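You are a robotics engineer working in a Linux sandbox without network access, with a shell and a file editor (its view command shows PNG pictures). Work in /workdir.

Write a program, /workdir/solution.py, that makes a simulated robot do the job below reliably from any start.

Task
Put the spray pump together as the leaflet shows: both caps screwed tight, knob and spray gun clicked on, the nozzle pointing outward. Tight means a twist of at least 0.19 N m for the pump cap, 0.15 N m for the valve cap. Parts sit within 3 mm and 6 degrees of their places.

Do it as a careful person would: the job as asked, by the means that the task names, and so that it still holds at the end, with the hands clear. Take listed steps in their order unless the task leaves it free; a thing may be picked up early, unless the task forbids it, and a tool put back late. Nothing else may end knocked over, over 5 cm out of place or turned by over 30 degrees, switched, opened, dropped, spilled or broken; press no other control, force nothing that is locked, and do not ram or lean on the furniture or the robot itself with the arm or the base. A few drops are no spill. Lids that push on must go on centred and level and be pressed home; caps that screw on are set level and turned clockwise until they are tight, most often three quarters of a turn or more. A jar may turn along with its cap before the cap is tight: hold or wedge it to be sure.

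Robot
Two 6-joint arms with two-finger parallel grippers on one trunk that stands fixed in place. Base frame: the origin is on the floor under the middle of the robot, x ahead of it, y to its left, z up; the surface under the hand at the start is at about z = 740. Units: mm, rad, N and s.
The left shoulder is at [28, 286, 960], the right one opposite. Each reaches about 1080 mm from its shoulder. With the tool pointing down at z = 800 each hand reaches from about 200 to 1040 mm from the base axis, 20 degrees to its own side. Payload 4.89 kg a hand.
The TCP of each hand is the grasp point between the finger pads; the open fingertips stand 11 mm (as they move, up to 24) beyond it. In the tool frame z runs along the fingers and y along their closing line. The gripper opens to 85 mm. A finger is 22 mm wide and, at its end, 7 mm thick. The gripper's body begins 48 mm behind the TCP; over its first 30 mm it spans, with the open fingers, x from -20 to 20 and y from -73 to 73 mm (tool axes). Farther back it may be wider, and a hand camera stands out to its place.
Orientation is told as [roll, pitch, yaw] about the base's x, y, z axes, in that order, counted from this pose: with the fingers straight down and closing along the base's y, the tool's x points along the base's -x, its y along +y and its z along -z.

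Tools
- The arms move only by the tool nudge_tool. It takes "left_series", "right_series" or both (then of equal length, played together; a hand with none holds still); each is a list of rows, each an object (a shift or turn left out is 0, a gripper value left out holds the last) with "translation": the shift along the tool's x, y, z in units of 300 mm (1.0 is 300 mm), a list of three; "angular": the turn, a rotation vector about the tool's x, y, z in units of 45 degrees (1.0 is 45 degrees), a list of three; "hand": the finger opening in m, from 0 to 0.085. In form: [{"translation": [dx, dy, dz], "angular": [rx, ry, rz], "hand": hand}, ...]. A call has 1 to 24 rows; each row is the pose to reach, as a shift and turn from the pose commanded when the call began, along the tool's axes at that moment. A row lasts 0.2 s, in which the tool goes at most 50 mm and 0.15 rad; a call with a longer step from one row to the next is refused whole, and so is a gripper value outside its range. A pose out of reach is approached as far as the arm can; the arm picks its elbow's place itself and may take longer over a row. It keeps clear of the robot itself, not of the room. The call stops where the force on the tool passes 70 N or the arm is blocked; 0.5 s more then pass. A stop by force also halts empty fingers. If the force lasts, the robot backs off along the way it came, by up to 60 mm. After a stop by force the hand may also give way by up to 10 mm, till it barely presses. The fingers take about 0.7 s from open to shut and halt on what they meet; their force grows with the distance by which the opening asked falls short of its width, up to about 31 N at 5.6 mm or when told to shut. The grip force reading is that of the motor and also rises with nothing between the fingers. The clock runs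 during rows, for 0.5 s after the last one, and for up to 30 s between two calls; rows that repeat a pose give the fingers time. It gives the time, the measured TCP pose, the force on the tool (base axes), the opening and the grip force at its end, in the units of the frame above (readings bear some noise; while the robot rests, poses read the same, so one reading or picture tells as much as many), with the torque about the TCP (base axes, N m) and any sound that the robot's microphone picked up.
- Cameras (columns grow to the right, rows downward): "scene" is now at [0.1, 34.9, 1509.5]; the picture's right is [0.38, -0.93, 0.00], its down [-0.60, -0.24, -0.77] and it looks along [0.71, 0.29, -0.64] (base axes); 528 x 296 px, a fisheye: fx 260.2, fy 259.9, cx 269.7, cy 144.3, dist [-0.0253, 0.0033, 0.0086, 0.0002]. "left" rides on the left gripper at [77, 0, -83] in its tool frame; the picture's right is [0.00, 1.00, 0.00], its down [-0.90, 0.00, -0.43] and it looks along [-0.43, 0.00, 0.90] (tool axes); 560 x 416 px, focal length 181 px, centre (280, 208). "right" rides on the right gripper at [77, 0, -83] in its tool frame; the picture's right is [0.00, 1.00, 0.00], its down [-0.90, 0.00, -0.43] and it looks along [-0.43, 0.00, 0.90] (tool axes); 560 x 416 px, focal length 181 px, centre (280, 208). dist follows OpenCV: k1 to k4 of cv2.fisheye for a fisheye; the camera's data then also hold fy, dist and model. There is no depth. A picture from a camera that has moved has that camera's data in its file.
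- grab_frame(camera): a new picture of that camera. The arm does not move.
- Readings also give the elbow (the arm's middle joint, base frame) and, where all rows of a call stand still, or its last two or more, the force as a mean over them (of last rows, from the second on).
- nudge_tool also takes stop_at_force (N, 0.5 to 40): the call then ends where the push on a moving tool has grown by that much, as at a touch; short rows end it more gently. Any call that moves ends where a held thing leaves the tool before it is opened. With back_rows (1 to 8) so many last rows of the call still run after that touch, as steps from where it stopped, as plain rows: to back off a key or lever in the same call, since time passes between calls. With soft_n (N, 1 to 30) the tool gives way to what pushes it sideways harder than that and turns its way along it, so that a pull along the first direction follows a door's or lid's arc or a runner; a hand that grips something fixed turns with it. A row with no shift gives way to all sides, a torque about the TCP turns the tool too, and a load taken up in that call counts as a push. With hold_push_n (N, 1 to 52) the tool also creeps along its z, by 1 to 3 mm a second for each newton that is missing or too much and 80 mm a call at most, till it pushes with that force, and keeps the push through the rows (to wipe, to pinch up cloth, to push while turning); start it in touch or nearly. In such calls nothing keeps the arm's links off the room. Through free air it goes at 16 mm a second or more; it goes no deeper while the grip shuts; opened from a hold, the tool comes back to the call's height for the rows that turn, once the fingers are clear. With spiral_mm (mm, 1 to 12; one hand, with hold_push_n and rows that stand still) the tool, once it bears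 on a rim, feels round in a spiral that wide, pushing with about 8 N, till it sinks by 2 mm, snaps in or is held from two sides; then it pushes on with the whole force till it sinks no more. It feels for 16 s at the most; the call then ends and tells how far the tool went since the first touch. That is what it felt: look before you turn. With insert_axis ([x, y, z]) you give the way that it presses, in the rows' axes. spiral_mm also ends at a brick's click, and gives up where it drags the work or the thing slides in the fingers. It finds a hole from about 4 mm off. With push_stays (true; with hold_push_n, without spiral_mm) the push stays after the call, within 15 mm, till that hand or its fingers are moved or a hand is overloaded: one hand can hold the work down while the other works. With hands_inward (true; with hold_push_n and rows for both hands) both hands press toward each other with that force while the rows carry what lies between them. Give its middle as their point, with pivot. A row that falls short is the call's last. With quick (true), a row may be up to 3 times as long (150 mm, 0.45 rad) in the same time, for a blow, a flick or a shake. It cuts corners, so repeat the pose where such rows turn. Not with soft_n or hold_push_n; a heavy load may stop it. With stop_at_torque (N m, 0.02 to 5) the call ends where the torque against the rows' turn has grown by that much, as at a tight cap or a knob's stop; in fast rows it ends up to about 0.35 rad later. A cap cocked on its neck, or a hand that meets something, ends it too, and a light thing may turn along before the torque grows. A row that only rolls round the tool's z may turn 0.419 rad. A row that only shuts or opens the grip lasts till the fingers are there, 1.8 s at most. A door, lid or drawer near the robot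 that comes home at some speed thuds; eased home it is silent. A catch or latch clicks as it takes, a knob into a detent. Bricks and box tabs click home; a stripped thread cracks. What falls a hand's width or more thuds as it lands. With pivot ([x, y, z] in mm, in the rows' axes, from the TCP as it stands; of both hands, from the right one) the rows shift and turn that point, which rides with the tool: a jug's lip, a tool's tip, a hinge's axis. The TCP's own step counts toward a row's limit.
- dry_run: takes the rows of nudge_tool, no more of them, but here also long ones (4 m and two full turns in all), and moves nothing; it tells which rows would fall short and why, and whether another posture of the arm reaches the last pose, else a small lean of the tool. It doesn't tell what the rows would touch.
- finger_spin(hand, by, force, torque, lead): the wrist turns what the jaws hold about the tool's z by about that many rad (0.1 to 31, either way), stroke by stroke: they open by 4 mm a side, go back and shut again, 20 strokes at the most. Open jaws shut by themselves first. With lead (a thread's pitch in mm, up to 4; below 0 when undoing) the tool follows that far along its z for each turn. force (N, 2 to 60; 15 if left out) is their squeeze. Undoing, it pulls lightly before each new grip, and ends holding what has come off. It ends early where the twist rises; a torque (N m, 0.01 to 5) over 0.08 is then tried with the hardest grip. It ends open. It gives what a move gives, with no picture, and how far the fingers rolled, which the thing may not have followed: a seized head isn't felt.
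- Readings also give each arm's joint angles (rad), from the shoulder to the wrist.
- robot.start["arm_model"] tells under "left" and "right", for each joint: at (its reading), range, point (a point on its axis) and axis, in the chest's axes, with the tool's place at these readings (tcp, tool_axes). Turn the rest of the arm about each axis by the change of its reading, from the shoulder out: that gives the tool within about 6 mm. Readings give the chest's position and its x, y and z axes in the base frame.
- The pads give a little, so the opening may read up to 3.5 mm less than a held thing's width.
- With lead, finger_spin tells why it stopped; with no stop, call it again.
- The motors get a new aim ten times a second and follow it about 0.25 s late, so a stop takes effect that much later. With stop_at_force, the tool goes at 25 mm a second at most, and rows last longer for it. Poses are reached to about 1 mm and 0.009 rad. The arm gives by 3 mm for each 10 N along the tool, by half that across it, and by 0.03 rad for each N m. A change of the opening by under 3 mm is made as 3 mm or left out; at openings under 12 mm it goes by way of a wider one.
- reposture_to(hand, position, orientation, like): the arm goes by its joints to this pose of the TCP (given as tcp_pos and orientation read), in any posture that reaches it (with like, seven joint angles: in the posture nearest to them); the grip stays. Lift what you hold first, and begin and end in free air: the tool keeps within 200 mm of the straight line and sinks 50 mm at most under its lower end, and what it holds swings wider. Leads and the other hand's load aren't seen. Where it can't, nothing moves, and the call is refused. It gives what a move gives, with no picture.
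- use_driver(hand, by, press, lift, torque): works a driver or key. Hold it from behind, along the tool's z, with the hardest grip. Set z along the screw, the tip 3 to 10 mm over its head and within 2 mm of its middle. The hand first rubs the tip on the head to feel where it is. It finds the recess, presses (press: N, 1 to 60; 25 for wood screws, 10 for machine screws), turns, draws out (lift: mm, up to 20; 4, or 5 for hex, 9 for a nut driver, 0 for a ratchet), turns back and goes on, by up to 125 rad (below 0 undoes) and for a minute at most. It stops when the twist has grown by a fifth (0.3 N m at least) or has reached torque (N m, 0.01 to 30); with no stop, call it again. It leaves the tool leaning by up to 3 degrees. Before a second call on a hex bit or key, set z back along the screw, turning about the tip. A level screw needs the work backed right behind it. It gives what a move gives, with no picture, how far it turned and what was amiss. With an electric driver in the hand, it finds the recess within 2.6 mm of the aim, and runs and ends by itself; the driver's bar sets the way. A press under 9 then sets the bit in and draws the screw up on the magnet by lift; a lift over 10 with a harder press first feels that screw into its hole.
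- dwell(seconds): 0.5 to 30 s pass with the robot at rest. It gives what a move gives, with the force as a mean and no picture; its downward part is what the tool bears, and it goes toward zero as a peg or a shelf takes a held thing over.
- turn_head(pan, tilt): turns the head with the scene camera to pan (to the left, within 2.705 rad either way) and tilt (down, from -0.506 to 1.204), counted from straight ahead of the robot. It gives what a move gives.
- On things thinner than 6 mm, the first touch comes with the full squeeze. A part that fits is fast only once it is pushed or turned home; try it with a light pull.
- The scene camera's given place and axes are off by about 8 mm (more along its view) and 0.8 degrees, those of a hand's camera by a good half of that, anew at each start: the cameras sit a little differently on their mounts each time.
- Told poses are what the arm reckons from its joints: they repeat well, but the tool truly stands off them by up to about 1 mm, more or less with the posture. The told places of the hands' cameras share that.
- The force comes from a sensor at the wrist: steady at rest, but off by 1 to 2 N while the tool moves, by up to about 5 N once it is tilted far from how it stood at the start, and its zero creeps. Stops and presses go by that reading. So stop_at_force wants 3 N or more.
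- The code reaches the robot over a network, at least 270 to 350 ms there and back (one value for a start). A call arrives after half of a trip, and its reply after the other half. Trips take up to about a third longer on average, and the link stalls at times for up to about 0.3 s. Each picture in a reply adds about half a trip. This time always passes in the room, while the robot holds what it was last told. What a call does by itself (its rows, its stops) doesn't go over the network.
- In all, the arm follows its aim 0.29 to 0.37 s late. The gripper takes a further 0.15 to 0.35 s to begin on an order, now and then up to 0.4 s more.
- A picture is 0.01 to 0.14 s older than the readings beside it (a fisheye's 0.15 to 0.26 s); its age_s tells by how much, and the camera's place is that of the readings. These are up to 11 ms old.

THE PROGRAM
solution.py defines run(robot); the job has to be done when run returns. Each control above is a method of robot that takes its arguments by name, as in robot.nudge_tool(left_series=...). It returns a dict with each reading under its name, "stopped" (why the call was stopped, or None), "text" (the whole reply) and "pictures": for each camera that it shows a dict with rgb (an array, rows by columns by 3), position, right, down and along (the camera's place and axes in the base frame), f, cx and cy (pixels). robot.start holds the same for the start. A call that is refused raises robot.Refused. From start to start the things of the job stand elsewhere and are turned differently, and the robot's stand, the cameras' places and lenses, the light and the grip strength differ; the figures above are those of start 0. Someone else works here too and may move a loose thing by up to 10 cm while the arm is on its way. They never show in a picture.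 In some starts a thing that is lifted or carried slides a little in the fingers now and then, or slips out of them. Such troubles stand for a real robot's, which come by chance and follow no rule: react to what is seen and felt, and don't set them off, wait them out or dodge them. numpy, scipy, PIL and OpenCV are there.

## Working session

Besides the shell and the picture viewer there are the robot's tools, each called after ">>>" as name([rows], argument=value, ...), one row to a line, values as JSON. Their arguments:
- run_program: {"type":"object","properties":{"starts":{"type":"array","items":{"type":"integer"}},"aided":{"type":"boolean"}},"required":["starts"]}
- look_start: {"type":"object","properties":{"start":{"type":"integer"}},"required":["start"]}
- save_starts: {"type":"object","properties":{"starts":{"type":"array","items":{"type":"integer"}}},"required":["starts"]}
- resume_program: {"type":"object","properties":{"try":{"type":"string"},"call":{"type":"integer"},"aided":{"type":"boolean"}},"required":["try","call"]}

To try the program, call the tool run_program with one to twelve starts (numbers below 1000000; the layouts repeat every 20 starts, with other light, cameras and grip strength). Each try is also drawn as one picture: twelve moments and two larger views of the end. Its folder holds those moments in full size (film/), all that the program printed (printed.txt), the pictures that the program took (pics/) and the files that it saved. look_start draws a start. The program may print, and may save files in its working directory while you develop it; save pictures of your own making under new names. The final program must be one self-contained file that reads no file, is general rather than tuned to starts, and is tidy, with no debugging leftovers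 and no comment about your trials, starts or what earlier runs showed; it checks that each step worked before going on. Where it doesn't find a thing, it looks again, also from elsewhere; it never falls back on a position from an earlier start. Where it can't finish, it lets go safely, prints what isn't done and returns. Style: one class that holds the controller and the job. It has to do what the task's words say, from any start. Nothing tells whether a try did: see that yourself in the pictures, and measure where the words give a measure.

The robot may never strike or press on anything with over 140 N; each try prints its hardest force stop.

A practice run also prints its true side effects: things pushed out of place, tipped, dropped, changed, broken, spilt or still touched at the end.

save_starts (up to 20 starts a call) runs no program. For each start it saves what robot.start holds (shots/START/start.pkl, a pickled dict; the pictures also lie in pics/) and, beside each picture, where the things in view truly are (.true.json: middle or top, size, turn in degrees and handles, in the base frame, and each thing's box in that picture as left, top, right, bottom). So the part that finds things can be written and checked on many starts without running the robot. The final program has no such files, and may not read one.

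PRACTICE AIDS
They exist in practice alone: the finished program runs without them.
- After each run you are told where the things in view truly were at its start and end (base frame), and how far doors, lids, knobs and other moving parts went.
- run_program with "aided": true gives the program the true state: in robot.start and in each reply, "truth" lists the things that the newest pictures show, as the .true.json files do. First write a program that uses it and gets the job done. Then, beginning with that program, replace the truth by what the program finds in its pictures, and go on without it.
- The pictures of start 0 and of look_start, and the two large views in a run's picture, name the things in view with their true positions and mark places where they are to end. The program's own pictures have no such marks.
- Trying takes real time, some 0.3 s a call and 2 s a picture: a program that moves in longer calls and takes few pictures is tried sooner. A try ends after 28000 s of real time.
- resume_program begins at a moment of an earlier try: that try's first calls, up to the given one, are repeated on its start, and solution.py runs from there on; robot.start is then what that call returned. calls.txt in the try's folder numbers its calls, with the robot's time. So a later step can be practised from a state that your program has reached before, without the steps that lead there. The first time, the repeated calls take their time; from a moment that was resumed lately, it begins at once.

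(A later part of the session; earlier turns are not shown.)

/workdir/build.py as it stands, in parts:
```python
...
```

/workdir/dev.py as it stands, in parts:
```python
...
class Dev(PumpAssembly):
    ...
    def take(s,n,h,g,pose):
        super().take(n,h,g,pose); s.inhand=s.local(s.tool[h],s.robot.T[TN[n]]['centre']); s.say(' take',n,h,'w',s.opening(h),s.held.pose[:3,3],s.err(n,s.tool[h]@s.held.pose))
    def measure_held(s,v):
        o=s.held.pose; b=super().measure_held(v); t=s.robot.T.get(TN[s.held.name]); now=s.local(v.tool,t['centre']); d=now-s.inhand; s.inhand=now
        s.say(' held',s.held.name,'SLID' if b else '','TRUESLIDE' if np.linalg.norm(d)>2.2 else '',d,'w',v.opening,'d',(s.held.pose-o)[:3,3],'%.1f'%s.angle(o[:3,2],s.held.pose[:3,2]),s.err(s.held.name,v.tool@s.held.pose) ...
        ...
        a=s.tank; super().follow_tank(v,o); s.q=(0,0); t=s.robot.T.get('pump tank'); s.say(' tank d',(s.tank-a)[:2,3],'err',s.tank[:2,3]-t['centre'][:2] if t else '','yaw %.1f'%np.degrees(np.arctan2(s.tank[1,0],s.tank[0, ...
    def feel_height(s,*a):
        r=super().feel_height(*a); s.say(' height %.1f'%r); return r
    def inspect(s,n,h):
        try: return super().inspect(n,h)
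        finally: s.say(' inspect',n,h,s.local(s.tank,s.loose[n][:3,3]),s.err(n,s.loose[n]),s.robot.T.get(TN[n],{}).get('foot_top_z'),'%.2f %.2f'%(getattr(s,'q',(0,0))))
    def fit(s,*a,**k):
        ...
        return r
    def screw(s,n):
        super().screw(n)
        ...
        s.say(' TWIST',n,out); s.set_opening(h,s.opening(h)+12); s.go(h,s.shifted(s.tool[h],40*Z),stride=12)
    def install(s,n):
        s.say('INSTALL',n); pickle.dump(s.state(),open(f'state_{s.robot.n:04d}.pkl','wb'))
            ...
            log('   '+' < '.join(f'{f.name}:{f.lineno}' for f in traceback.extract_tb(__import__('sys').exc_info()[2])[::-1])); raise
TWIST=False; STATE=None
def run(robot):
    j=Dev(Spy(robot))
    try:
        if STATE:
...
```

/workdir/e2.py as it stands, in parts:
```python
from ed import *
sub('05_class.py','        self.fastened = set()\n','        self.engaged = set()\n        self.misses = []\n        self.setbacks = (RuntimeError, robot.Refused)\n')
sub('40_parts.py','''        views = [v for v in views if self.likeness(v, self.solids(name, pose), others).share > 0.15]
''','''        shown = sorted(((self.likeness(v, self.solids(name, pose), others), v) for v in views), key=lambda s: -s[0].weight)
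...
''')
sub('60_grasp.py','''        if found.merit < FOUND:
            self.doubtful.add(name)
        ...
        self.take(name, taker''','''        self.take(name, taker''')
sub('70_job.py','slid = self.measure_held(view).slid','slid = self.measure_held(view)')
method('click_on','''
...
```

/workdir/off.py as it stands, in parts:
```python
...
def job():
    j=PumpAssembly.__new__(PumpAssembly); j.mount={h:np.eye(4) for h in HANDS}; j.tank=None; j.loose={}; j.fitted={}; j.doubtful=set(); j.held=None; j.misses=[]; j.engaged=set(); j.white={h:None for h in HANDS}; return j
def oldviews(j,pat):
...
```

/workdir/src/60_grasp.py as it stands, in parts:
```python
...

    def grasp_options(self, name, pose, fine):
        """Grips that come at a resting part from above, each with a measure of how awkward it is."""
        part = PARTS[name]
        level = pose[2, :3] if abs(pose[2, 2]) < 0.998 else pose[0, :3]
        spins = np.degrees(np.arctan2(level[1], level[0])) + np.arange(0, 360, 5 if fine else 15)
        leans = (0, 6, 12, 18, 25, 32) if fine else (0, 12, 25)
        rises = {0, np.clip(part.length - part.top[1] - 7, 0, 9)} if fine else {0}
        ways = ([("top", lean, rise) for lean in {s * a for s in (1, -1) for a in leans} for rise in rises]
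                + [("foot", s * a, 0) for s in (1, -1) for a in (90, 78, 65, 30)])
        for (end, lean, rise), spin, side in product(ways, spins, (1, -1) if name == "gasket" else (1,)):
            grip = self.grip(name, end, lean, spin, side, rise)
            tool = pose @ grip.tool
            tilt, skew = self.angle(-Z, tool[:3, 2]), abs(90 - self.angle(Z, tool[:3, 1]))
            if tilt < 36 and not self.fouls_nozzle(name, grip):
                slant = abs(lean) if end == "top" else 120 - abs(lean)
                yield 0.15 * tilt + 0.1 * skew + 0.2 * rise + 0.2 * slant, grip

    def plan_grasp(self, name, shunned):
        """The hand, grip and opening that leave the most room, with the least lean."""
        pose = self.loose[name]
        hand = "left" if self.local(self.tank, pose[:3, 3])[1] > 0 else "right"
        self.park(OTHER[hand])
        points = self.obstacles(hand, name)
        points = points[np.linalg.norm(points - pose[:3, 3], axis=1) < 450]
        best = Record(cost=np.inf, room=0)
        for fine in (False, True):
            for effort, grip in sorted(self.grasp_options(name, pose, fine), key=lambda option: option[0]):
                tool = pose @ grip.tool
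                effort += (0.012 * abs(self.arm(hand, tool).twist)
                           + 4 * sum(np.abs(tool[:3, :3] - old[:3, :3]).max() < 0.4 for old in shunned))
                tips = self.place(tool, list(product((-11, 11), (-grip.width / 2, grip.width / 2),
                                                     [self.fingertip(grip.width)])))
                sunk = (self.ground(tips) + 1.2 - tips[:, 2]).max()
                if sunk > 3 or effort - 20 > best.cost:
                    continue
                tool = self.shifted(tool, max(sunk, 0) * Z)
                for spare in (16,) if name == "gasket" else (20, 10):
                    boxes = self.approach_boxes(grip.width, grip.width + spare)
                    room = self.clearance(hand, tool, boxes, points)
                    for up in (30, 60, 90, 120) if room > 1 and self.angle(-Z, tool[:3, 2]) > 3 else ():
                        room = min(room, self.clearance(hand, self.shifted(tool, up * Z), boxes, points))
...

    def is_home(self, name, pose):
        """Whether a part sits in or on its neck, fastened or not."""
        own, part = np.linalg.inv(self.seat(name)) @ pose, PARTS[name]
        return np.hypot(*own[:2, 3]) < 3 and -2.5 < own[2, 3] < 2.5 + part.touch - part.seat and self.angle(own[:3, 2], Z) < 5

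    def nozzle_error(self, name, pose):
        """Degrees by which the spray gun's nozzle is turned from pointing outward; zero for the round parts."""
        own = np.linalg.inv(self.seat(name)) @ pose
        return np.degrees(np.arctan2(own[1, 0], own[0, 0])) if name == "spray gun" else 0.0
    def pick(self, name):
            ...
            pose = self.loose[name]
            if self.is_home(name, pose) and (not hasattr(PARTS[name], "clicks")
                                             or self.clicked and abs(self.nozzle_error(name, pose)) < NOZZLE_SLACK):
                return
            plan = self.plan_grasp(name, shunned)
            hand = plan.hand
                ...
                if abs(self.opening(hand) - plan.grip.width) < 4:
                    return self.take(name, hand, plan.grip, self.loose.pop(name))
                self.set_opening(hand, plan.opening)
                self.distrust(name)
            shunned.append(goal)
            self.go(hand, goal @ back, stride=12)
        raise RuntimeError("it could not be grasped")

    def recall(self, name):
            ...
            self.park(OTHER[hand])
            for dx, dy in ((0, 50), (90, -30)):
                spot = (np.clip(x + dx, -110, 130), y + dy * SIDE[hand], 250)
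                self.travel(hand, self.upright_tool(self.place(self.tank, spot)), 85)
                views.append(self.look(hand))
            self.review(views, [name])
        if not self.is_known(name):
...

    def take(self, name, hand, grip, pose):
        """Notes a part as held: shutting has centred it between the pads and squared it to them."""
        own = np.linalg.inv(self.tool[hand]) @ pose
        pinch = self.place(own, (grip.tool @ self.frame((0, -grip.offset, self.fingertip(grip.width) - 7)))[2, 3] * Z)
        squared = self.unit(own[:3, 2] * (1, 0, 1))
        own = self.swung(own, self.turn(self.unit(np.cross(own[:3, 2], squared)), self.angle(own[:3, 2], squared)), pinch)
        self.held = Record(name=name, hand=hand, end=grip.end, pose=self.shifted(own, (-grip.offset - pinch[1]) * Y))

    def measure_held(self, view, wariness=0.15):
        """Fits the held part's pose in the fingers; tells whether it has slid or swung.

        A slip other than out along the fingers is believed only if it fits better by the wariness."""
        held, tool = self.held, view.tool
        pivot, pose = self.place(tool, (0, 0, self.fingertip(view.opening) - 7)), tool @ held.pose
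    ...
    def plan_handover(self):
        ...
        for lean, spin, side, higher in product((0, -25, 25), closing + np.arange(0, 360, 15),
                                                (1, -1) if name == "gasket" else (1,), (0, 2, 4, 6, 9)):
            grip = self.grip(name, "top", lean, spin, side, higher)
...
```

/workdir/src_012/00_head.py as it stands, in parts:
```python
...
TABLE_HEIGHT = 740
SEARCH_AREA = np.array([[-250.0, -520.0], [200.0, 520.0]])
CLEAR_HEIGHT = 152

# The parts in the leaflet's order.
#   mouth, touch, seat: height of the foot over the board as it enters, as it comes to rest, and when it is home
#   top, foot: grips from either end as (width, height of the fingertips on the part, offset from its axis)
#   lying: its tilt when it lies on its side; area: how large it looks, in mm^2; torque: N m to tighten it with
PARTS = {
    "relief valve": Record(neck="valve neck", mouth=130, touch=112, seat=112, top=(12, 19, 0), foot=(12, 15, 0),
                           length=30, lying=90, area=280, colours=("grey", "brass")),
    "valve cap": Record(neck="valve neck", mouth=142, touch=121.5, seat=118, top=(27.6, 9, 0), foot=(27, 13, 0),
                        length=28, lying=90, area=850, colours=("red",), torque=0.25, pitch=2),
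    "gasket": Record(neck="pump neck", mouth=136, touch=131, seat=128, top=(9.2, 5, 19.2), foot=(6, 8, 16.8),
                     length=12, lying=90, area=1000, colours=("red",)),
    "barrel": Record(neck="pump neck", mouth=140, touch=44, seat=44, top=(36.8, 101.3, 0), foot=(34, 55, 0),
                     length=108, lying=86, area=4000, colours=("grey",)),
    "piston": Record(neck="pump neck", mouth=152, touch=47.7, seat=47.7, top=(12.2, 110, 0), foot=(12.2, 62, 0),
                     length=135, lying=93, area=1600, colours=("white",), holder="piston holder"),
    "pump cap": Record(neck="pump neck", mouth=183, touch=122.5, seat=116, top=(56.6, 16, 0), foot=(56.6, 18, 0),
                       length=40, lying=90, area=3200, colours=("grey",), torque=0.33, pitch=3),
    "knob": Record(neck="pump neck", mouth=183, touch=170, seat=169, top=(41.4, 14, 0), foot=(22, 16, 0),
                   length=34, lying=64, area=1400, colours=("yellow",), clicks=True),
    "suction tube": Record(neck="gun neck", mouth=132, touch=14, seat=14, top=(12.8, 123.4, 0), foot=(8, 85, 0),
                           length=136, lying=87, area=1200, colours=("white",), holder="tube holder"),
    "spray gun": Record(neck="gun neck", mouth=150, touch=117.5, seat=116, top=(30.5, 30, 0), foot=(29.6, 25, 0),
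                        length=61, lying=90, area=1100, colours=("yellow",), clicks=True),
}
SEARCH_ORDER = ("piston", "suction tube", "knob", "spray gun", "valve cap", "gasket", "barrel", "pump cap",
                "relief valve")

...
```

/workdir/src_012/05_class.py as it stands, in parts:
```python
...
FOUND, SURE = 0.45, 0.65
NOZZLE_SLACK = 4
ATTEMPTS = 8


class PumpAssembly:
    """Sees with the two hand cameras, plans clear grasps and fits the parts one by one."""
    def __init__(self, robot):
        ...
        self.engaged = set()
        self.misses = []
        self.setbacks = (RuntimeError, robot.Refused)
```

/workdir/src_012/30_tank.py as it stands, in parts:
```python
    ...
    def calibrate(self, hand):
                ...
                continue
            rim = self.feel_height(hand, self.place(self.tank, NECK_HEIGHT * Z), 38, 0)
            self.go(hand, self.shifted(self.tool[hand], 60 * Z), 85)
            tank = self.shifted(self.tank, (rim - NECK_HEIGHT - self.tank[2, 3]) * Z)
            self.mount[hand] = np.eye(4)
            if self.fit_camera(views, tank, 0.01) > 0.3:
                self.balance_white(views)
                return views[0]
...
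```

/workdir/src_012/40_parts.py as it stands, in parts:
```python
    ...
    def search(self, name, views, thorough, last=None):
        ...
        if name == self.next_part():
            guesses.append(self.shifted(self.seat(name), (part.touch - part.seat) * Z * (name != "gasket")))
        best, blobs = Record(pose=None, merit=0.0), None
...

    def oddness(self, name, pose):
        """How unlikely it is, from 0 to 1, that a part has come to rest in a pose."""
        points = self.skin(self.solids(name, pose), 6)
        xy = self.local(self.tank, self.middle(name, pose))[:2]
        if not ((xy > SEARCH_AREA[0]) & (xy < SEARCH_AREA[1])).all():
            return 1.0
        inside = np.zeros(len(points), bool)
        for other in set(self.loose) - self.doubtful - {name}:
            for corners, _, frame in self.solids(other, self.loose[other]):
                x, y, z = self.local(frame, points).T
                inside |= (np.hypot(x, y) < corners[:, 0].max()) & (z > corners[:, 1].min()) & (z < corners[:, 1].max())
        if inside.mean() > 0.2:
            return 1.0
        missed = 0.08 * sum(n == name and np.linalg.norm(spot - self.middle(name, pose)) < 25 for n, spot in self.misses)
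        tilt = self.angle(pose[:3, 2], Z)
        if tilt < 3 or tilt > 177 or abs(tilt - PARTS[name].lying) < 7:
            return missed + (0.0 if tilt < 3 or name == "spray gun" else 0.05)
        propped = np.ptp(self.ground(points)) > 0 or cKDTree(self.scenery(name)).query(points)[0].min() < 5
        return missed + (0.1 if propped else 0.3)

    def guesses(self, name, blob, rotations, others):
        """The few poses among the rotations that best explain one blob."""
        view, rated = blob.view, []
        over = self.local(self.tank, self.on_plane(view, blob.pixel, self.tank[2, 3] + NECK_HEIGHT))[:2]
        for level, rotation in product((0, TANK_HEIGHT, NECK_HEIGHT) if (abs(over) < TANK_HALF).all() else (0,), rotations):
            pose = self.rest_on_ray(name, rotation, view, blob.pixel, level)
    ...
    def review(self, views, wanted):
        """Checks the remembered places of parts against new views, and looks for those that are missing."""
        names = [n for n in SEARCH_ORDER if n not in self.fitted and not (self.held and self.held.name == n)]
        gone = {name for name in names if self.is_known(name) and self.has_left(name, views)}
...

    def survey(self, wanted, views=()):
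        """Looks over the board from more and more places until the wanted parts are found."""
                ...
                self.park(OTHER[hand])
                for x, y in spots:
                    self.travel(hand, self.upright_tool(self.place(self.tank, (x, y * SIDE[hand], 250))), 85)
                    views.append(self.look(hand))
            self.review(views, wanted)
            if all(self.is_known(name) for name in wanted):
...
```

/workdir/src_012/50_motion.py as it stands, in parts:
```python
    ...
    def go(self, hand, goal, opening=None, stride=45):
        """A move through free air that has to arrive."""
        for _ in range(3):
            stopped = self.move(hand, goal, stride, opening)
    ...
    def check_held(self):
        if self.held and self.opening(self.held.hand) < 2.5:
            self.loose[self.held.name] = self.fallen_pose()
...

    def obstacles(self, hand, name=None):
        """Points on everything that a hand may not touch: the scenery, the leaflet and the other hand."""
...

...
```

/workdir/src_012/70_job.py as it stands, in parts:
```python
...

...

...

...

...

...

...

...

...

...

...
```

```bash
cd /workdir && cat > e4.py <<'EOF'
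from ed import *
import re
s=open('src/00_head.py').read()
a=s.index('# The parts in the leaflet'); b=s.index('SEARCH_ORDER')
s=s[:a]+'''# The parts in the leaflet's order.
#   mouth, touch, seat: height of the foot over the board as it enters, as it comes to rest, and when it is home
#   top, foot: grips from either end as (width, height of the fingertips on the part, offset from its axis)
#   lying: its tilt when it lies on its side; area: how large it looks, in mm^2
#   probe: the opening with which the fingertips feel its top; tight: the twist in N m that a cap needs
PARTS = {
    "relief valve": Record(neck="valve neck", mouth=130, touch=112, seat=112, top=(12, 19, 0), foot=(12, 15, 0),
                           length=30, lying=90, area=280, colours=("grey", "brass"), probe=0),
    "valve cap": Record(neck="valve neck", mouth=142, touch=121.5, seat=118, top=(27.6, 9, 0), foot=(27, 13, 0),
                        length=28, lying=90, area=850, colours=("red",), probe=14, tight=0.15, pitch=2),
    "gasket": Record(neck="pump neck", mouth=136, touch=128, seat=128, top=(9.2, 5, 19.2), foot=(6, 8, 16.8),
                     length=12, lying=90, area=1000, colours=("red",), probe=38),
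    "barrel": Record(neck="pump neck", mouth=140, touch=44, seat=44, top=(36.8, 101.3, 0), foot=(34, 55, 0),
                     length=108, lying=86, area=4000, colours=("grey",), probe=27),
    "piston": Record(neck="pump neck", mouth=152, touch=47.7, seat=47.7, top=(12.2, 110, 0), foot=(12.2, 62, 0),
                     length=135, lying=93, area=1600, colours=("white",), probe=0, holder="piston holder"),
    "pump cap": Record(neck="pump neck", mouth=183, touch=122.5, seat=116, top=(56.6, 16, 0), foot=(56.6, 18, 0),
                       length=40, lying=90, area=3200, colours=("grey",), probe=28, tight=0.19, pitch=3),
    "knob": Record(neck="pump neck", mouth=183, touch=170, seat=169, top=(41.4, 14, 0), foot=(22, 16, 0),
                   length=34, lying=64, area=1400, colours=("yellow",), probe=0, clicks=True),
    "suction tube": Record(neck="gun neck", mouth=132, touch=14, seat=14, top=(12.8, 123.4, 0), foot=(8, 85, 0),
                           length=136, lying=87, area=1200, colours=("white",), probe=0, holder="tube holder"),
    "spray gun": Record(neck="gun neck", mouth=150, touch=117.5, seat=116, top=(30.5, 30, 0), foot=(29.6, 25, 0),
                        length=61, lying=90, area=1100, colours=("yellow",), clicks=True),
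}
'''+s[b:]
s=s.replace('SEARCH_AREA = np.array([[-250.0, -520.0], [200.0, 520.0]])','SEARCH_AREA = np.array([[-250.0, -540.0], [290.0, 540.0]])\nLEAFLET_FOOT = 156')
s=s.replace('NOZZLE_SLACK = 4\n','NOZZLE_SLACK = 4\nHEIGHT_SLACK = 2.2\nTIGHT_MARGIN = 1.8\nCARRY_STRIDE = 24\n')
open('src/00_head.py','w').write(s)
sub('05_class.py','        self.misses = []\n','        self.felt = {}\n        self.misses = []\n')

sub('30_tank.py','''            rim = self.feel_height(hand, self.place(self.tank, NECK_HEIGHT * Z), 38, 0)
            self.go(hand, self.shifted(self.tool[hand], 60 * Z), 85)
            tank = self.shifted(self.tank, (rim - NECK_HEIGHT - self.tank[2, 3]) * Z)
            self.mount[hand] = np.eye(4)
            if self.fit_camera(views, tank, 0.01) > 0.3:
''','''            rise = self.feel_rise(hand, self.place(self.tank, NECK_HEIGHT * Z), 38, 0)
            self.go(hand, self.shifted(self.tool[hand], 60 * Z), 85)
            self.mount[hand] = np.eye(4)
            if rise > -10 and self.fit_camera(views, self.shifted(self.tank, rise * Z), 0.01) > 0.3:
''')

# ---- parts
sub('40_parts.py','''(part.touch - part.seat) * Z * (name != "gasket")))''','''(part.touch - part.seat) * Z))''')
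method('oddness','''
    def oddness(self, name, pose):
        """How unlikely it is, from 0 to 1, that a part has come to rest in a pose."""
        points, middle = self.skin(self.solids(name, pose), 6), self.middle(name, pose)
        xy = self.local(self.tank, middle)[:2]
        if not ((xy > SEARCH_AREA[0]) & (xy < SEARCH_AREA[1])).all():
            return 1.0
        if self.felt.get(name, 0) < 0 and np.linalg.norm(middle - self.middle(name, self.seat(name))) < 12:
            return 1.0
        inside = np.zeros(len(points), bool)
        for other in set(self.loose) - self.doubtful - {name}:
            for corners, _, frame in self.solids(other, self.loose[other]):
                x, y, z = self.local(frame, points).T
                inside |= (np.hypot(x, y) < corners[:, 0].max()) & (abs(z - corners[:, 1].max() / 2)
                                                                    < corners[:, 1].max() / 2)
        if inside.mean() > 0.2:
            return 1.0
        odd = 0.08 * sum(n == name and np.linalg.norm(spot - middle) < 25 for n, spot in self.misses)
        odd += 0.1 * (xy[0] > LEAFLET_FOOT + 45)
        tilt = self.angle(pose[:3, 2], Z)
        if tilt < 3 or tilt > 177 or abs(tilt - PARTS[name].lying) < 7:
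            return odd + (0.0 if tilt < 3 or name == "spray gun" else 0.05)
        propped = np.ptp(self.ground(points)) > 0 or cKDTree(self.scenery(name)).query(points)[0].min() < 5
        return odd + (0.1 if propped else 0.3)
''')
sub('40_parts.py','''                inside |= (np.hypot(x, y) < corners[:, 0].max()) & (abs(z - corners[:, 1].max() / 2)
                                                                    < corners[:, 1].max() / 2)
''','''                (_, low), (radius, high) = corners.min(0), corners.max(0)
                inside |= (np.hypot(x, y) < radius) & (z > low) & (z < high)
''')
sub('40_parts.py','''                for x, y in spots:
                    self.travel(hand, self.upright_tool(self.place(self.tank, (x, y * SIDE[hand], 250))), 85)
                    views.append(self.look(hand))
''','''                views += [self.look_from(hand, x, y * SIDE[hand]) for x, y in spots]
''')
sub('40_parts.py','''    def survey(self''','''    def look_from(self, hand, x, y):
        """A view from over a spot of the tank's frame, or from as near to it as the arm reaches."""
        tools = [self.upright_tool(self.place(self.tank, (x - back, y, 250))) for back in range(0, 200, 20)]
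        self.travel(hand, next((tool for tool in tools if self.arm(hand, tool).reaches), self.parking(hand)), 85)
        return self.look(hand)

    def survey(self''')

# ---- motion
sub('50_motion.py','''        """A move through free air that has to arrive."""
''','''        """A move through free air that has to arrive; a hand that carries something goes gently."""
        if self.held and self.held.hand == hand:
            stride = min(stride, CARRY_STRIDE)
''')
method('feel_height','''
    def feel_rise(self, hand, spot, opening, yaw):
        """How far a level face stands above a spot, felt with the fingertips; -12 where they meet nothing."""
        level = self.upright_tool(spot + self.fingertip(opening) * Z, yaw)
        self.go(hand, self.shifted(level, 35 * Z), opening)
        self.go(hand, self.shifted(level, 16 * Z), opening, 8)
        self.feel(hand, self.shifted(level, -12 * Z), 4, 2.5)
        return self.tool[hand][2, 3] - level[2, 3]
''')
sub('50_motion.py','self.opening(self.held.hand) < 2.5:','self.opening(self.held.hand) < max(self.held.width - 5, 2.5):')
method('obstacles','''
    def obstacles(self, hand, name=None):
        """Points on everything that a hand may not touch: the scenery, the leaflet and the other hand."""
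        y, z = np.mgrid[-330:331:15, -12:260:15].reshape(2, -1)
        foot = np.full(len(y), float(LEAFLET_FOOT))
        for part in filter(self.is_known, self.loose):
            points = self.local(self.tank, self.skin(self.solids(part, self.loose[part]), 200))
            rear = points[points[:, 0].argmax()]
            foot = np.maximum(foot, rear[0] + 14 - 0.29 * np.abs(y - rear[1]))
        other = self.box_skin(self.tool[OTHER[hand]], self.hand_boxes(self.opening(OTHER[hand])), 9)
        return np.vstack([self.scenery(name), self.place(self.tank, np.c_[foot + z / 2, y, z]), other])
''')

# ---- grasping
method('grasp_options','''
    def grasp_options(self, name, pose, fine):
        """Grips that come at a resting part from above and serve to fit it, each with a measure of its awkwardness."""
        part = PARTS[name]
        leans = {sign * lean for sign in (1, -1) for lean in ((0, 6, 12, 18, 25, 32) if fine else (0, 12, 25))}
        rises = {0, np.clip(part.length - part.top[1] - 7, 0, 9)} if fine else {0}
        ways = ([("top", lean, rise) for lean in leans for rise in rises]
                + [("foot", sign * lean, 0) for sign in (1, -1) for lean in (90, 78, 65, 30)])
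        for (end, lean, rise), spin, side in product(ways, self.spins(pose, 5 if fine else 15), self.sides(name)):
            slant = abs(lean) if end == "top" else 120 - abs(lean)
            yield 0.2 * rise + 0.2 * slant, self.grip(name, end, lean, spin, side, rise)

    def makeshift_options(self, name, pose):
        """Grips that only serve to bring a part into the open: from any side, off its middle or by its two ends."""
        part = PARTS[name]
        ways = [("foot", lean, shift) for lean in range(-132, 133, 12)
                for shift in ((0, -22, 22, 40) if part.length > 99 and abs(lean) > 45 else (0,))]
        ways += [("top", lean, 0) for lean in range(-132, 133, 12) if name != "barrel"]
        for (end, lean, shift), spin, side in product(ways, self.spins(pose, 10), self.sides(name)):
            if name != "gasket" or abs(lean) < 45:
                yield 22 + 0.05 * abs(shift), Record(**{**vars(self.grip(name, end, lean, spin, side, shift)), "end": None})
        for spin, flip in product(self.spins(pose, 6) if part.length <= 40 else (), (90, -90)):
            rotation = self.turn(Z, spin) @ self.turn(X, flip)
            tool = self.frame(part.length / 2 * Z + rotation[:, 2] * (3 - self.fingertip(part.length)), rotation)
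            yield 22, Record(end=None, lean=0, width=part.length, offset=0, tool=tool)

    @staticmethod
    def spins(pose, step):
        """Turns about a part's axis, beginning with one that lays the closing line level."""
        level = pose[2, :3] if abs(pose[2, 2]) < 0.998 else pose[0, :3]
        return np.degrees(np.arctan2(level[1], level[0])) + np.arange(0, 360, step)

    @staticmethod
    def sides(name):
        """The gasket is taken by its wall, with either finger inside."""
        return (1, -1) if name == "gasket" else (1,)

    def from_above(self, name, pose, options):
        """The grips that keep the tool steep enough, the handiest first."""
        kept = []
        for effort, grip in options:
            tool = pose @ grip.tool
            tilt, skew = self.angle(-Z, tool[:3, 2]), abs(90 - self.angle(Z, tool[:3, 1]))
            if tilt < 37 and not self.fouls_nozzle(name, grip):
                kept.append((effort + 0.15 * tilt + 0.1 * skew, grip))
        return sorted(kept, key=lambda option: option[0])
''')
sub('60_grasp.py','''        for fine in (False, True):
            for effort, grip in sorted(self.grasp_options(name, pose, fine), key=lambda option: option[0]):
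''','''        for options in (self.grasp_options(name, pose, False), self.grasp_options(name, pose, True),
                        self.makeshift_options(name, pose)):
            for effort, grip in self.from_above(name, pose, options):
''')
sub('60_grasp.py','''                                                (1, -1) if name == "gasket" else (1,), (0, 2, 4, 6, 9)):''','''                                                self.sides(name), (0, 2, 4, 6, 9)):''')
method('is_home','''
    def is_home(self, name, pose):
        """Whether a part sits in or on its neck, fastened or not."""
        own, part = np.linalg.inv(self.seat(name)) @ pose, PARTS[name]
        x, y, top = self.place(own, part.length * Z)
        return (np.hypot(x, y) < 3.5 and -3 < top - part.length < 3 + part.touch - part.seat
                and self.angle(own[:3, 2], Z) < 5)
''')
sub('60_grasp.py','''            if self.is_home(name, pose) and (not hasattr(PARTS[name], "clicks")
                                             or self.clicked and abs(self.nozzle_error(name, pose)) < NOZZLE_SLACK):
                return
''','''            if self.is_home(name, pose) and name not in self.felt and (
                    not hasattr(PARTS[name], "clicks")
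                    or self.clicked and abs(self.nozzle_error(name, pose)) < NOZZLE_SLACK):
                return
''')
sub('60_grasp.py','''                    return self.take(name, hand, plan.grip, self.loose.pop(name))
''','''                    self.take(name, hand, plan.grip, self.loose.pop(name))
                    if plan.grip.end:
                        return
                    self.set_down()
                    continue
''')
sub('60_grasp.py','''            for dx, dy in ((0, 50), (90, -30)):
                spot = (np.clip(x + dx, -110, 130), y + dy * SIDE[hand], 250)
                self.travel(hand, self.upright_tool(self.place(self.tank, spot)), 85)
                views.append(self.look(hand))
''','''            views = [self.look_from(hand, np.clip(x + dx, -110, 130), y + dy * SIDE[hand])
                     for dx, dy in ((0, 50), (90, -30))]
''')
method('take','''
    def take(self, name, hand, grip, pose):
        """Notes a part as held: shutting has centred it between the pads and squared it to them."""
        own = np.linalg.inv(self.tool[hand]) @ pose
        if grip.end:
            pinch = self.place(own, self.place(grip.tool, (0, -grip.offset, self.fingertip(grip.width) - 7)) * Z)
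            axis, squared = own[:3, 2], self.unit(own[:3, 2] * (1, 0, 1))
            own = self.swung(own, self.turn(self.unit(np.cross(axis, squared)), self.angle(axis, squared)), pinch)
            own = self.shifted(own, (-grip.offset - pinch[1]) * Y)
        self.held = Record(name=name, hand=hand, end=grip.end, pose=own, width=self.opening(hand),
                           upward=Z if grip.end == "top" else pose[2, :3])
        self.felt.pop(name, None)
''')
method('measure_held','''
    def measure_held(self, view, doubt=False):
        """Fits the held part's pose in the fingers; tells whether it has slid or swung.

        It is expected to slide out along the fingers; other slips are looked for in doubt or where nothing fits."""
        held, tool = self.held, view.tool
        pivot, pose = self.place(tool, (0, 0, self.fingertip(view.opening) - 7)), tool @ held.pose
        sway, spin = (6, 1) if held.end == "foot" else (2 if held.name == "gasket" else 0.6, 6)

        def fitted(start, unlikely, across=0.4):
            found, support = self.fit(lambda p: self.solids(held.name, p), start, [view],
                                      (across, 0.7, 1.2, sway, 0.5, spin), tool[:3, :3], pivot)
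            colour = self.likeness(view, self.solids(held.name, found), ()).score
            return Record(pose=found, merit=support + 0.4 * colour - unlikely)

        trials = [fitted(self.shifted(pose, z * tool[:3, 2]), 0.06 * (z > 0) + 0.01 * z) for z in (0, 4, 8)]
        points, _, normals = self.contour(view, self.solids(held.name, pose))
        if len(points) > 10 and (doubt or max(trial.merit for trial in trials) < 0.6):
            slips = np.array(list(product(np.arange(-9, 9.1, 1.5), np.arange(-9, 16, 1.5), np.arange(-30, 31, 2.5))))
            turns = Rotation.from_rotvec(slips[:, 2:] * tool[:3, 1], degrees=True).as_matrix()
            shifts = slips[:, :1] * tool[:3, 0] + slips[:, 1:2] * tool[:3, 2]
            moved = (points[::2] - pivot) @ turns.transpose(0, 2, 1) + (pivot + shifts)[:, None]
            unlikely = 0.1 + 0.004 * np.abs(slips[:, 2]) + 0.004 * np.linalg.norm(shifts, axis=1)
            merit = self.edge_merit(view, self.project(view, moved), normals[::2]) - unlikely
            trials += [fitted(self.shifted(self.swung(pose, turns[k], pivot), shifts[k]), unlikely[k], 1.2)
                       for k in np.argsort(-merit)[:15:3]]
        best = max(trials, key=lambda trial: trial.merit)
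        held.pose = np.linalg.inv(tool) @ best.pose
        return best is not trials[0]
''')

# ---- job
sub('70_job.py','''"knob": "piston", "spray gun": "suction tube"}''','''"knob": "piston"}''')
method('insert','''
    def insert(self):
        """Lowers the held part into or onto its neck until it rests there."""
        name, hand = self.held.name, self.held.hand
        part, floor = PARTS[name], self.tank[2, 3]
        rotation = self.plan_seating()
        slack = min((part.mouth - part.touch) / 2, 7)

        def tool_at(height):
            return self.frame((*self.mouth_xy(name), floor + height), rotation) @ np.linalg.inv(self.held.pose)

        def foot(tool):
            return (tool @ self.held.pose)[2, 3] - floor

        self.carry(self.frame((*self.mouth_xy(name), floor + part.mouth + 22), rotation))
        for attempt in range(3):
            for _ in range(3):
                view = self.look(hand)
                slid = self.measure_held(view, attempt > 0)
                self.follow_tank([view], self.solids(name, view.tool @ self.held.pose))
                if not slid:
                    break
                self.go(hand, tool_at(part.mouth + 22), stride=12)
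            self.aim(hand, tool_at(part.mouth + 8), self.held.pose[:3, 3])
            for _ in range(3):
                self.feel(hand, self.shifted(self.tool[hand], (part.touch - 5 - foot(self.tool[hand])) * Z), 5, 4)
                before = foot(self.tool[hand])
                if before < part.touch + 2.5:
                    return
                if foot(self.press(hand, 9, spiral_mm=3 + attempt)) > before - 1.5:
                    break
            if foot(self.tool[hand]) < part.touch + slack:
                return
            self.go(hand, self.shifted(self.tool[hand], (part.mouth + 22 - foot(self.tool[hand])) * Z), stride=12)
        raise RuntimeError("it does not go in")
''')
method('inspect','''
    def sound_out(self, name, height):
        """Feels whether a part sits on its neck with its foot at that height; pushes a loose fit home."""
        hand, part = self.active_hand(), PARTS[name]
        pose = self.frame((*self.mouth_xy(name), self.tank[2, 3] + height), self.seat(name)[:3, :3])
        top, yaw = self.place(pose, part.length * Z), self.arm(hand, self.tool[hand]).yaw
        self.loose[name] = pose
        if np.linalg.norm(self.tool[hand][:2, 3] - top[:2]) > 30:
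            self.travel(hand, self.upright_tool(top + 65 * Z, yaw))
        rise = self.feel_rise(hand, top, part.probe, yaw)
        if 1.2 < rise < 9 and not hasattr(part, "tight"):
            self.press(hand, 12)
            rise = self.feel_rise(hand, top, part.probe, yaw)
        self.go(hand, self.shifted(self.tool[hand], 30 * Z), stride=12)
        self.loose[name] = self.shifted(pose, max(rise, 0) * Z)
        return rise

    def check_height(self, name, height):
        rise = self.sound_out(name, height)
        if not -3 < rise < HEIGHT_SLACK + (height > PARTS[name].seat):
            self.felt[name] = rise
            self.doubtful.add(name)
            raise RuntimeError("it stands too high" if rise > 0 else "it is not in its place")

    def inspect(self, name):
        """Looks from two sides at a part that is home; returns its pose."""
        hand, part = self.active_hand(), PARTS[name]
        pose = self.loose[name] = self.frame((*self.mouth_xy(name), self.seat(name)[2, 3]), self.seat(name)[:3, :3])
        above = self.place(pose, (part.length + 50) * Z)
        above[2] = max(above[2], self.skin(self.fixed_solids(self.tank), 200)[:, 2].max() + 35)
        arm, views = self.arm(hand, self.tool[hand]), []
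        for yaw in (arm.yaw, arm.yaw - 100 * (1 if arm.twist > 0 else -1)):
            self.travel(hand, self.upright_tool(above, yaw), 85)
            views.append(self.look(hand))
        self.follow_tank(views, self.solids(name, pose))
        others, felt, best = self.surroundings(name), hasattr(part, "probe"), Record(support=-1)
        for rise, spin in [(0, 0)] if felt else product((0, 4, 8, 13), (0, -12, 12)):
            start = self.frame((*self.mouth_xy(name), pose[2, 3] + rise), self.turn(Z, spin) @ pose[:3, :3])
            found, support = self.fit(lambda p: self.solids(name, p), start, views,
                                      (0.8, 0.8, 0.3 if felt else 2, 0.7, 0.7, 8),
                                      pivot=self.place(start, part.length * Z), others=others)
            if support > best.support + 0.01:
                best = Record(support=support, pose=found)
        colour, flipped = (self.agreement(name, p, views, others)[0] for p in (best.pose, self.flipped(name, pose)))
        if flipped > colour + 0.25:
            self.loose[name] = self.flipped(name, pose)
            raise RuntimeError("it is upside down")
        if felt:
            return best.pose if best.support > 0.45 and self.is_home(name, best.pose) else pose
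        self.loose[name] = best.pose
        if (best.support < 0.45 or colour < 0.2 or not self.is_home(name, best.pose)
                or abs(self.nozzle_error(name, best.pose)) > NOZZLE_SLACK):
            self.doubtful.add(name)
            raise RuntimeError("it does not sit in its place")
        return best.pose
''')
method('screw','''
    def screw(self, name):
        """Turns a cap that rests on its neck until it is tight; takes it off again if it jams on the way."""
        hand, part = self.grip_cap(name), PARTS[name]
        width, tips, _ = part.top
        self.press(hand, 6)
        self.engaged.add(name)
        for _ in range(4):
            reply = self.call("finger_spin", hand=hand, by=8.0, force=20, torque=TIGHT_MARGIN * part.tight,
                              lead=part.pitch)
            if "torque" in (reply["stopped"] or ""):
                break
        twist = self.tighten(hand, TIGHT_MARGIN * part.tight)
        self.set_opening(hand, width + 12)
        self.go(hand, self.shifted(self.tool[hand], (part.length - tips + 12) * Z), stride=12)
        if self.sound_out(name, part.seat) > HEIGHT_SLACK:
            self.unscrew(name)
            raise RuntimeError("it has not gone all the way down")
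        if twist < 1.3 * part.tight:
            raise RuntimeError("it is not tight")

    def tighten(self, hand, torque):
        """Twists a cap on in small steps with the hardest grip; returns the most torque that it bore at rest."""
        zero, most = self.call("dwell", seconds=0.5)[f"{hand}_ft_torque"][2], 0.0
        self.set_opening(hand, 0)
        for _ in range(15):
            reply = self.nudge(hand, [{"angular": [0, 0, degrees / 45]} for degrees in (0.6, 1.2, 1.8, 1.8, 1.8)])
            most = max(most, reply[f"{hand}_ft_torque"][2] - zero)
            if most >= torque:
                break
        return most
''')
sub('70_job.py','''                self.engaged.discard(name)
                self.loose.pop(name)
                own = self.frame((part.top[1] + self.fingertip(part.top[0])) * Z, FINGERS_DOWN)
                self.held = Record(name=name, hand=hand, end="top", pose=own)
                return
''','''                grip = self.grip(name, "top", 0, 0)
                self.engaged.discard(name)
                self.loose.pop(name)
                self.take(name, hand, grip, self.tool[hand] @ np.linalg.inv(grip.tool))
                return
''')
method('set_down','''
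    def set_down(self):
        """Puts the held part down on the most open spot of the board, upright or the way it lay."""
        held, hand = self.held, self.held.hand
        self.park(OTHER[hand])
        upward = self.tool[hand][:3, :3] @ held.pose[:3, :3] @ held.upward
        tool = self.swung(self.tool[hand], self.turn(self.unit(np.cross(upward, Z)), self.angle(upward, Z)), np.zeros(3))
        skin = self.skin(self.solids(held.name, tool @ held.pose), 200)
        low = min(skin[:, 2].min(), self.lowest(tool, self.hand_boxes(self.opening(hand))))
        tool = self.shifted(tool, -np.r_[skin.mean(0)[:2], low])
        boxes, points = self.bulk(hand, self.opening(hand) + 14), self.obstacles(hand)
        nearest = cKDTree(points[points[:, 2] < self.tank[2, 3] + CLEAR_HEIGHT, :2])

        def openness(spot):
            room = min(self.clearance(hand, self.shifted(tool, spot + up * Z), boxes, points) for up in (0, 50, 100))
            return min(nearest.query(spot[:2])[0], 100) + 8 * min(room, 15) - 0.1 * abs(self.local(self.tank, spot)[0] + 20)

        spots = [(x, y * SIDE[hand], 0) for x in range(-110, 71, 30) for y in range(120, 321, 40)]
        goal = self.shifted(tool, max(self.place(self.tank, spots), key=openness))
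        self.travel(hand, self.shifted(goal, 20 * Z))
        self.feel(hand, self.shifted(goal, -12 * Z), 4, 3)
        self.release()
''')
method('install','''
    def install(self, name):
        """Fits one part, from wherever it is, and checks the result."""
        part = PARTS[name]
        if name not in self.engaged or hasattr(part, "clicks"):
            self.pick(name)
        if self.held:
            hand, pose = self.held.hand, self.tool[self.held.hand] @ self.held.pose
            if name not in self.engaged or np.linalg.norm((pose - self.seat(name))[:3, 3]) > 10:
                self.clicked = False
                self.engaged.discard(name)
                self.go(hand, self.raised(self.tool[hand], self.bulk(hand)))
                self.measure_held(self.look(hand))
                if self.held.end == "foot":
                    self.hand_over()
                self.insert()
            if hasattr(part, "clicks"):
                self.click_on()
            else:
                self.release()
        if hasattr(part, "tight"):
            if name not in self.engaged:
                self.check_height(name, part.touch)
            self.screw(name)
        if hasattr(part, "probe") and not (hasattr(part, "tight") and self.loose[name][2, 3] > self.seat(name)[2, 3]):
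            self.check_height(name, part.seat)
        self.fitted[name] = np.linalg.inv(self.tank) @ self.inspect(name)
        del self.loose[name]
        self.clicked = False
''')
sub('70_job.py','''        if hasattr(part, "probe") and not (hasattr(part, "tight") and self.loose[name][2, 3] > self.seat(name)[2, 3]):
            self.check_height(name, part.seat)
''','''        elif hasattr(part, "probe"):
            self.check_height(name, part.seat)
''')
sub('70_job.py','''        if self.sound_out(name, part.seat) > HEIGHT_SLACK:
            self.unscrew(name)
            raise RuntimeError("it has not gone all the way down")
''','''        rise = self.sound_out(name, part.seat)
        if rise > HEIGHT_SLACK:
            self.unscrew(name)
            raise RuntimeError("it has not gone all the way down")
        if rise < -3:
            self.engaged.discard(name)
            self.doubtful.add(name)
            raise RuntimeError("it has come off")
''')
EOF
python3 e4.py && sed -i 's/j.misses=\[\];/j.misses=[]; j.felt={};/' off.py && python3 build.py && python3 -c "
import ast;ast.parse(open('/workdir/solution.py').read())" && cat t4.py
```

```text
from off import *
from tr import truth
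import sys
for s in range(20):
    T=truth(s); j=job(); j.tank=j.frame([*T['pump tank']['centre'][:2],752]); j.readings={h+'_grip_width':85 for h in HANDS}; j.tool={h:j.parking(h) for h in HANDS}
    for n in TN:
        if TN[n] in T:
            P=truepose(j,n,T)
            if P is not None: j.loose[n]=P
    out=[]; t=time.time()
    for n in PARTS:
        if n in j.loose:
            try:
                p=j.plan_grasp(n,[]); a=j.arm(p.hand,j.loose[n]@p.own); out.append(f"{n[:3]}:{p.hand[0]} {p.grip.lean} y{a.yaw:.0f} r{p.room:.0f}"+('n' if p.opening<p.grip.width+12 else ''))
                if n=='spray gun':
                    j.tool[p.hand]=j.loose[n]@p.own; j.readings[p.hand+'_grip_width']=30; j.take(n,p.hand,p.grip,j.loose.pop(n)); q=j.plan_handover(); out.append(f'ho {q.cost:.1f} {j.local(j.tank,q.pose[:3,3]).round()}')
            except RuntimeError as e: out.append(n+' FAIL '+str(e))
            j.loose.pop(n,0)
        j.fitted[n]=np.linalg.inv(j.tank)@j.seat(n)
    print(s,' | '.join(out),round(time.time()-t,1))
```

```bash
cd /workdir && cat > e5.py <<'EOF'
from ed import *
sub('00_head.py','mouth=136, touch=128, seat=128','mouth=136, touch=131, seat=128')
sub('40_parts.py','''(part.touch - part.seat) * Z))''','''(part.touch - part.seat) * Z * (name != "gasket")))''')
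method('fouls_nozzle','''
    def fouls(self, name, grip):
        """Whether the hand would meet the spray gun's nozzle or, in a makeshift grip, more of a part than it should."""
        body, *nozzle = self.solids(name, np.eye(4))
        if nozzle and self.gap(grip.tool, self.hand_boxes(grip.width + 18), self.skin(nozzle, 4)) < 2:
            return True
        return not (grip.end or grip.offset or self.gap(grip.tool, self.hand_boxes(grip.width + 3), self.skin([body], 6)))
''')
sub('60_grasp.py','fouls_nozzle','fouls',0)
method('makeshift_options','''
    def makeshift_options(self, name, pose):
        """Grips that only serve to bring a part into the open: from any side, off its middle or by its two ends."""
        part, leans = PARTS[name], range(-36, 37, 12) if name == "gasket" else range(-132, 133, 12)
        places = [("foot", shift) for shift in ((0, -22, 22, 36) if part.length > 99 else (0, 6))]
        places += [("top", 0)] if name != "barrel" else []
        for (end, shift), lean, spin, side in product(places, leans, self.spins(pose, 10), self.sides(name)):
            grip = self.grip(name, end, lean, spin, side, shift)
            grip.end = None
            yield 22 + 0.05 * abs(shift), grip
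        for spin, flip in product(self.spins(pose, 6) if part.length <= 40 else (), (90, -90)):
            rotation = self.turn(Z, spin) @ self.turn(X, flip)
            tool = self.frame(part.length / 2 * Z + rotation[:, 2] * (3 - self.fingertip(part.length)), rotation)
            yield 22, Record(end=None, lean=0, width=part.length, offset=0, tool=tool)
''')
EOF
python3 e5.py && cat > t10.py <<'EOF'
# random resting poses near things: how often is there a grasp?
from off import *
from tr import truth
import sys
rng=np.random.default_rng(int(sys.argv[1])); res={}
for it in range(int(sys.argv[2])):
    s=rng.integers(20); T=truth(s); j=job(); j.tank=j.frame([*T['pump tank']['centre'][:2],752]); j.readings={h+'_grip_width':85 for h in HANDS}; j.tool={h:j.parking(h) for h in HANDS}
    names=list(PARTS); k=it%9; n=names[k]
    for m in names[:k]: j.fitted[m]=np.linalg.inv(j.tank)@j.seat(m)
    for m in names[k+1:]:
        if TN[m] in T and truepose(j,m,T) is not None: j.loose[m]=truepose(j,m,T)
    tree=cKDTree(j.scenery(n))
    while 1:
        B=j.attitudes(n); b=B[0] if (rng.random()<(0.3 if PARTS[n].length<99 else 0) or n in('gasket','spray gun')) else B[1]; R=b[rng.integers(len(b))]
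        P=j.frame((0,0,0),R); sk=j.skin(j.solids(n,P),3); xy=rng.uniform((-130,-230),(110,230))
        P=j.shifted(P,j.place(j.tank,(*xy,0))-np.r_[sk.mean(0)[:2],sk[:,2].min()]); sk=j.skin(j.solids(n,P),3)
        d=tree.query(sk)[0].min(); L=j.local(j.tank,sk)
        if 3<d<8 and not (np.abs(L[:,:2])<(52,96)).all(1).any() and not ((np.abs(L[:,:2])<(69,57)).all(1)&(L[:,2]<21)).any(): break
    j.loose[n]=P; t=time.time()
    try: p=j.plan_grasp(n,[]); r='proper' if p.grip.end else 'makeshift'; x='room %.1f'%p.room
    except RuntimeError: r='NONE'; x=''
    res.setdefault(n,[]).append(r)
    if r=='NONE': print(s,n,r,x,xy.round(),'axis',P[:3,2].round(1),'%.1fs'%(time.time()-t),flush=True)
for n,r in res.items(): print(n,{k:r.count(k) for k in set(r)})
EOF
(time python3 t10.py 1 90 > o1.txt 2>&1) 2>&1 | grep real & python3 t10.py 2 90 > o2.txt 2>&1; wait; cat o1.txt o2.txt
```

```text
real	1m46.057s
15 spray gun NONE  [94. 55.] axis [ 0. -1.  0.] 2.4s
0 relief valve NONE  [ -76. -228.] axis [0.5 0.9 0. ] 1.5s
18 valve cap NONE  [67. 83.] axis [0. 1. 0.] 2.3s
8 pump cap NONE  [  51. -157.] axis [-1.  0.  0.] 2.4s
14 spray gun NONE  [  42. -182.] axis [-1.  -0.3  0. ] 1.0s
8 relief valve NONE  [  9. 174.] axis [0.7 0.7 0. ] 2.5s
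16 relief valve NONE  [  37. -218.] axis [0.5 0.9 0. ] 1.9s
relief valve {'NONE': 3, 'makeshift': 6, 'proper': 1}
valve cap {'NONE': 1, 'makeshift': 3, 'proper': 6}
gasket {'makeshift': 1, 'proper': 9}
barrel {'makeshift': 3, 'proper': 7}
piston {'makeshift': 5, 'proper': 5}
pump cap {'NONE': 1, 'makeshift': 3, 'proper': 6}
knob {'makeshift': 3, 'proper': 7}
suction tube {'makeshift': 4, 'proper': 6}
spray gun {'NONE': 2, 'proper': 8}
9 spray gun NONE  [-19. 141.] axis [-1.  -0.3  0. ] 2.1s
3 relief valve NONE  [  24. -160.] axis [0. 0. 1.] 16.5s
17 relief valve NONE  [ 89. -15.] axis [1.  0.3 0. ] 3.7s
relief valve {'proper': 4, 'NONE': 2, 'makeshift': 4}
valve cap {'proper': 6, 'makeshift': 4}
gasket {'proper': 9, 'makeshift': 1}
barrel {'proper': 8, 'makeshift': 2}
piston {'proper': 5, 'makeshift': 5}
pump cap {'proper': 9, 'makeshift': 1}
knob {'proper': 10}
suction tube {'proper': 5, 'makeshift': 5}
spray gun {'proper': 7, 'NONE': 1, 'makeshift': 2}
```

```bash
cd /workdir && cat > t11.py <<'EOF'
from off import *
import re
res={}
for run in sorted(glob.glob('runs/012_*')):
    fs=sorted(glob.glob(run+'/*_inspect.pkl'))
    for a,b in zip(fs[::2],fs[1::2]):
        (_,v1),(j,v2)=load(a),load(b); j.felt={}; n=j.next_part(); pose=j.loose[n]
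        if abs(pose[2,3]-j.seat(n)[2,3])>1: continue
        t=v2.T[TN[n]]
        if abs(t['centre'][2]-j.middle(n,pose)[2])>3: continue
        j.follow_tank([v1,v2],j.solids(n,pose)); others=j.surroundings(n)
        start=j.frame((*j.mouth_xy(n),pose[2,3]),pose[:3,:3])
        P,s=j.fit(lambda p:j.solids(n,p),start,[v1,v2],(0.8,0.8,0.3,0.7,0.7,8),pivot=j.place(start,PARTS[n].length*Z),others=others)
        res.setdefault(n,[]).append((s,*(j.agreement(n,p,[v1,v2],others)[0] for p in (P,j.flipped(n,pose))),*(j.middle(n,P)-t['centre'])[:2]))
for n,r in res.items():
    r=np.array(r); print(n,len(r),'support',r[:,0].min().round(2),r[:,0].mean().round(2),'colour',r[:,1].min().round(2),r[:,1].mean().round(2),'flipped',r[:,2].mean().round(2),'max diff',(r[:,2]-r[:,1]).max().round(2),'err sd',r[:,3:].std(0))
EOF
python3 t11.py; cat > e6.py <<'EOF'
from ed import *
f='/workdir/dev.py'
sub(f,'''    def measure_held(s,v):
        o=s.held.pose; b=super().measure_held(v);''','''    def measure_held(s,v,*a):
        o=s.held.pose; b=super().measure_held(v,*a)
        if not s.robot.T: s.say(' held',s.held.name,'SLID' if b else '',(s.held.pose-o)[:3,3]); return b
       ''')
sub(f,"s.inhand=s.local(s.tool[h],s.robot.T[TN[n]]['centre']);","s.inhand=s.local(s.tool[h],s.robot.T[TN[n]]['centre']) if s.robot.T else None;")
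sub(f,'''    def feel_height(s,*a):
        r=super().feel_height(*a); s.say(' height %.1f'%r); return r
    def inspect(s,n,h):
        try: return super().inspect(n,h)
        finally: s.say(' inspect',n,h,s.local(s.tank,s.loose[n][:3,3]),''','''    def feel_rise(s,*a):
        r=super().feel_rise(*a); s.say(' rise %.1f'%r,s.next_part()); return r
    def tighten(s,*a):
        n=s.robot.n; r=super().tighten(*a); s.say(' TIGHT %.2f'%r,s.next_part(),s.robot.n-n-2); return r
    def nudge(s,h,rows,**k):
        if s.held and s.held.hand==h and getattr(s,'fuse',None) is not None and not k and 'translation' in rows[0]:
            if s.fuse<len(rows):
                rows=rows[:s.fuse+3]; rows[s.fuse]['hand']=min(s.opening(h)+25,85)/1000; s.fuse=None
                super().nudge(h,rows); s.say(' DROP',s.held.name,s.local(s.tank,(s.tool[h]@s.held.pose)[:3,3])); return super().nudge(h,[{'hand':0}])
            s.fuse-=len(rows)
        return super().nudge(h,rows,**k)
    def carry(s,goal):
        n=s.held.name; s.dropped=getattr(s,'dropped',set())
        if n not in s.dropped and RNG.random()<DROP.get(n,0):
            d=np.linalg.norm((goal-s.tool[s.held.hand]@s.held.pose)[:3,3]); s.fuse=int(RNG.uniform(0,d/24+2))
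        s.dropped.add(n)
        try: super().carry(goal)
        finally: s.fuse=None
    def set_down(s):
        s.say(' SETDOWN',s.held.name,s.held.end); super().set_down()
    def inspect(s,n):
        try: return super().inspect(n)
        finally: s.say(' inspect',n,s.local(s.tank,s.loose[n][:3,3]),''')
s=open(f).read(); a=s.index('    def screw(s,n):'); b=s.index('    def install(s,n):'); s=s[:a]+s[b:]
s=s.replace('TWIST=False; STATE=None','DROP={}; SEED=0; STATE=None').replace('    j=Dev(Spy(robot))\n','    global RNG\n    RNG=np.random.default_rng(SEED+int(robot.start["pictures"]["left"]["rgb"].sum())%100000)\n    j=Dev(Spy(robot))\n')
open(f,'w').write(s)
EOF
python3 e6.py; echo 'DROP={n:0.4 for n in PARTS}' > opt.py; python3 build.py dev.py opt.py; python3 -c "
import ast;ast.parse(open('/workdir/solution.py').read())"; python3 -m pyflakes solution.py 2>/dev/null | head
```

```text
relief valve 16 support 0.44 0.62 colour 0.4 0.68 flipped 0.25 max diff -0.14 err sd [0.48 0.76]
valve cap 11 support 0.75 0.86 colour 0.76 0.81 flipped 0.75 max diff -0.03 err sd [0.43 0.39]
gasket 9 support 0.6 0.84 colour 0.82 0.85 flipped 0.87 max diff 0.07 err sd [0.5  0.57]
barrel 11 support 0.63 0.78 colour 0.85 0.89 flipped 0.86 max diff 0.11 err sd [0.58 0.45]
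piston 11 support 0.54 0.76 colour 0.67 0.76 flipped 0.75 max diff 0.08 err sd [0.71 0.47]
pump cap 11 support 0.58 0.79 colour 0.92 0.94 flipped 0.93 max diff -0.0 err sd [0.54 0.45]
knob 10 support 0.47 0.66 colour 0.9 0.94 flipped 0.37 max diff -0.4 err sd [0.22 0.4 ]
suction tube 24 support 0.13 0.4 colour 0.64 0.81 flipped 0.19 max diff -0.43 err sd [1.25 0.59]
spray gun 8 support 0.59 0.75 colour 0.75 0.77 flipped 0.09 max diff -0.63 err sd [0.61 0.52]
```

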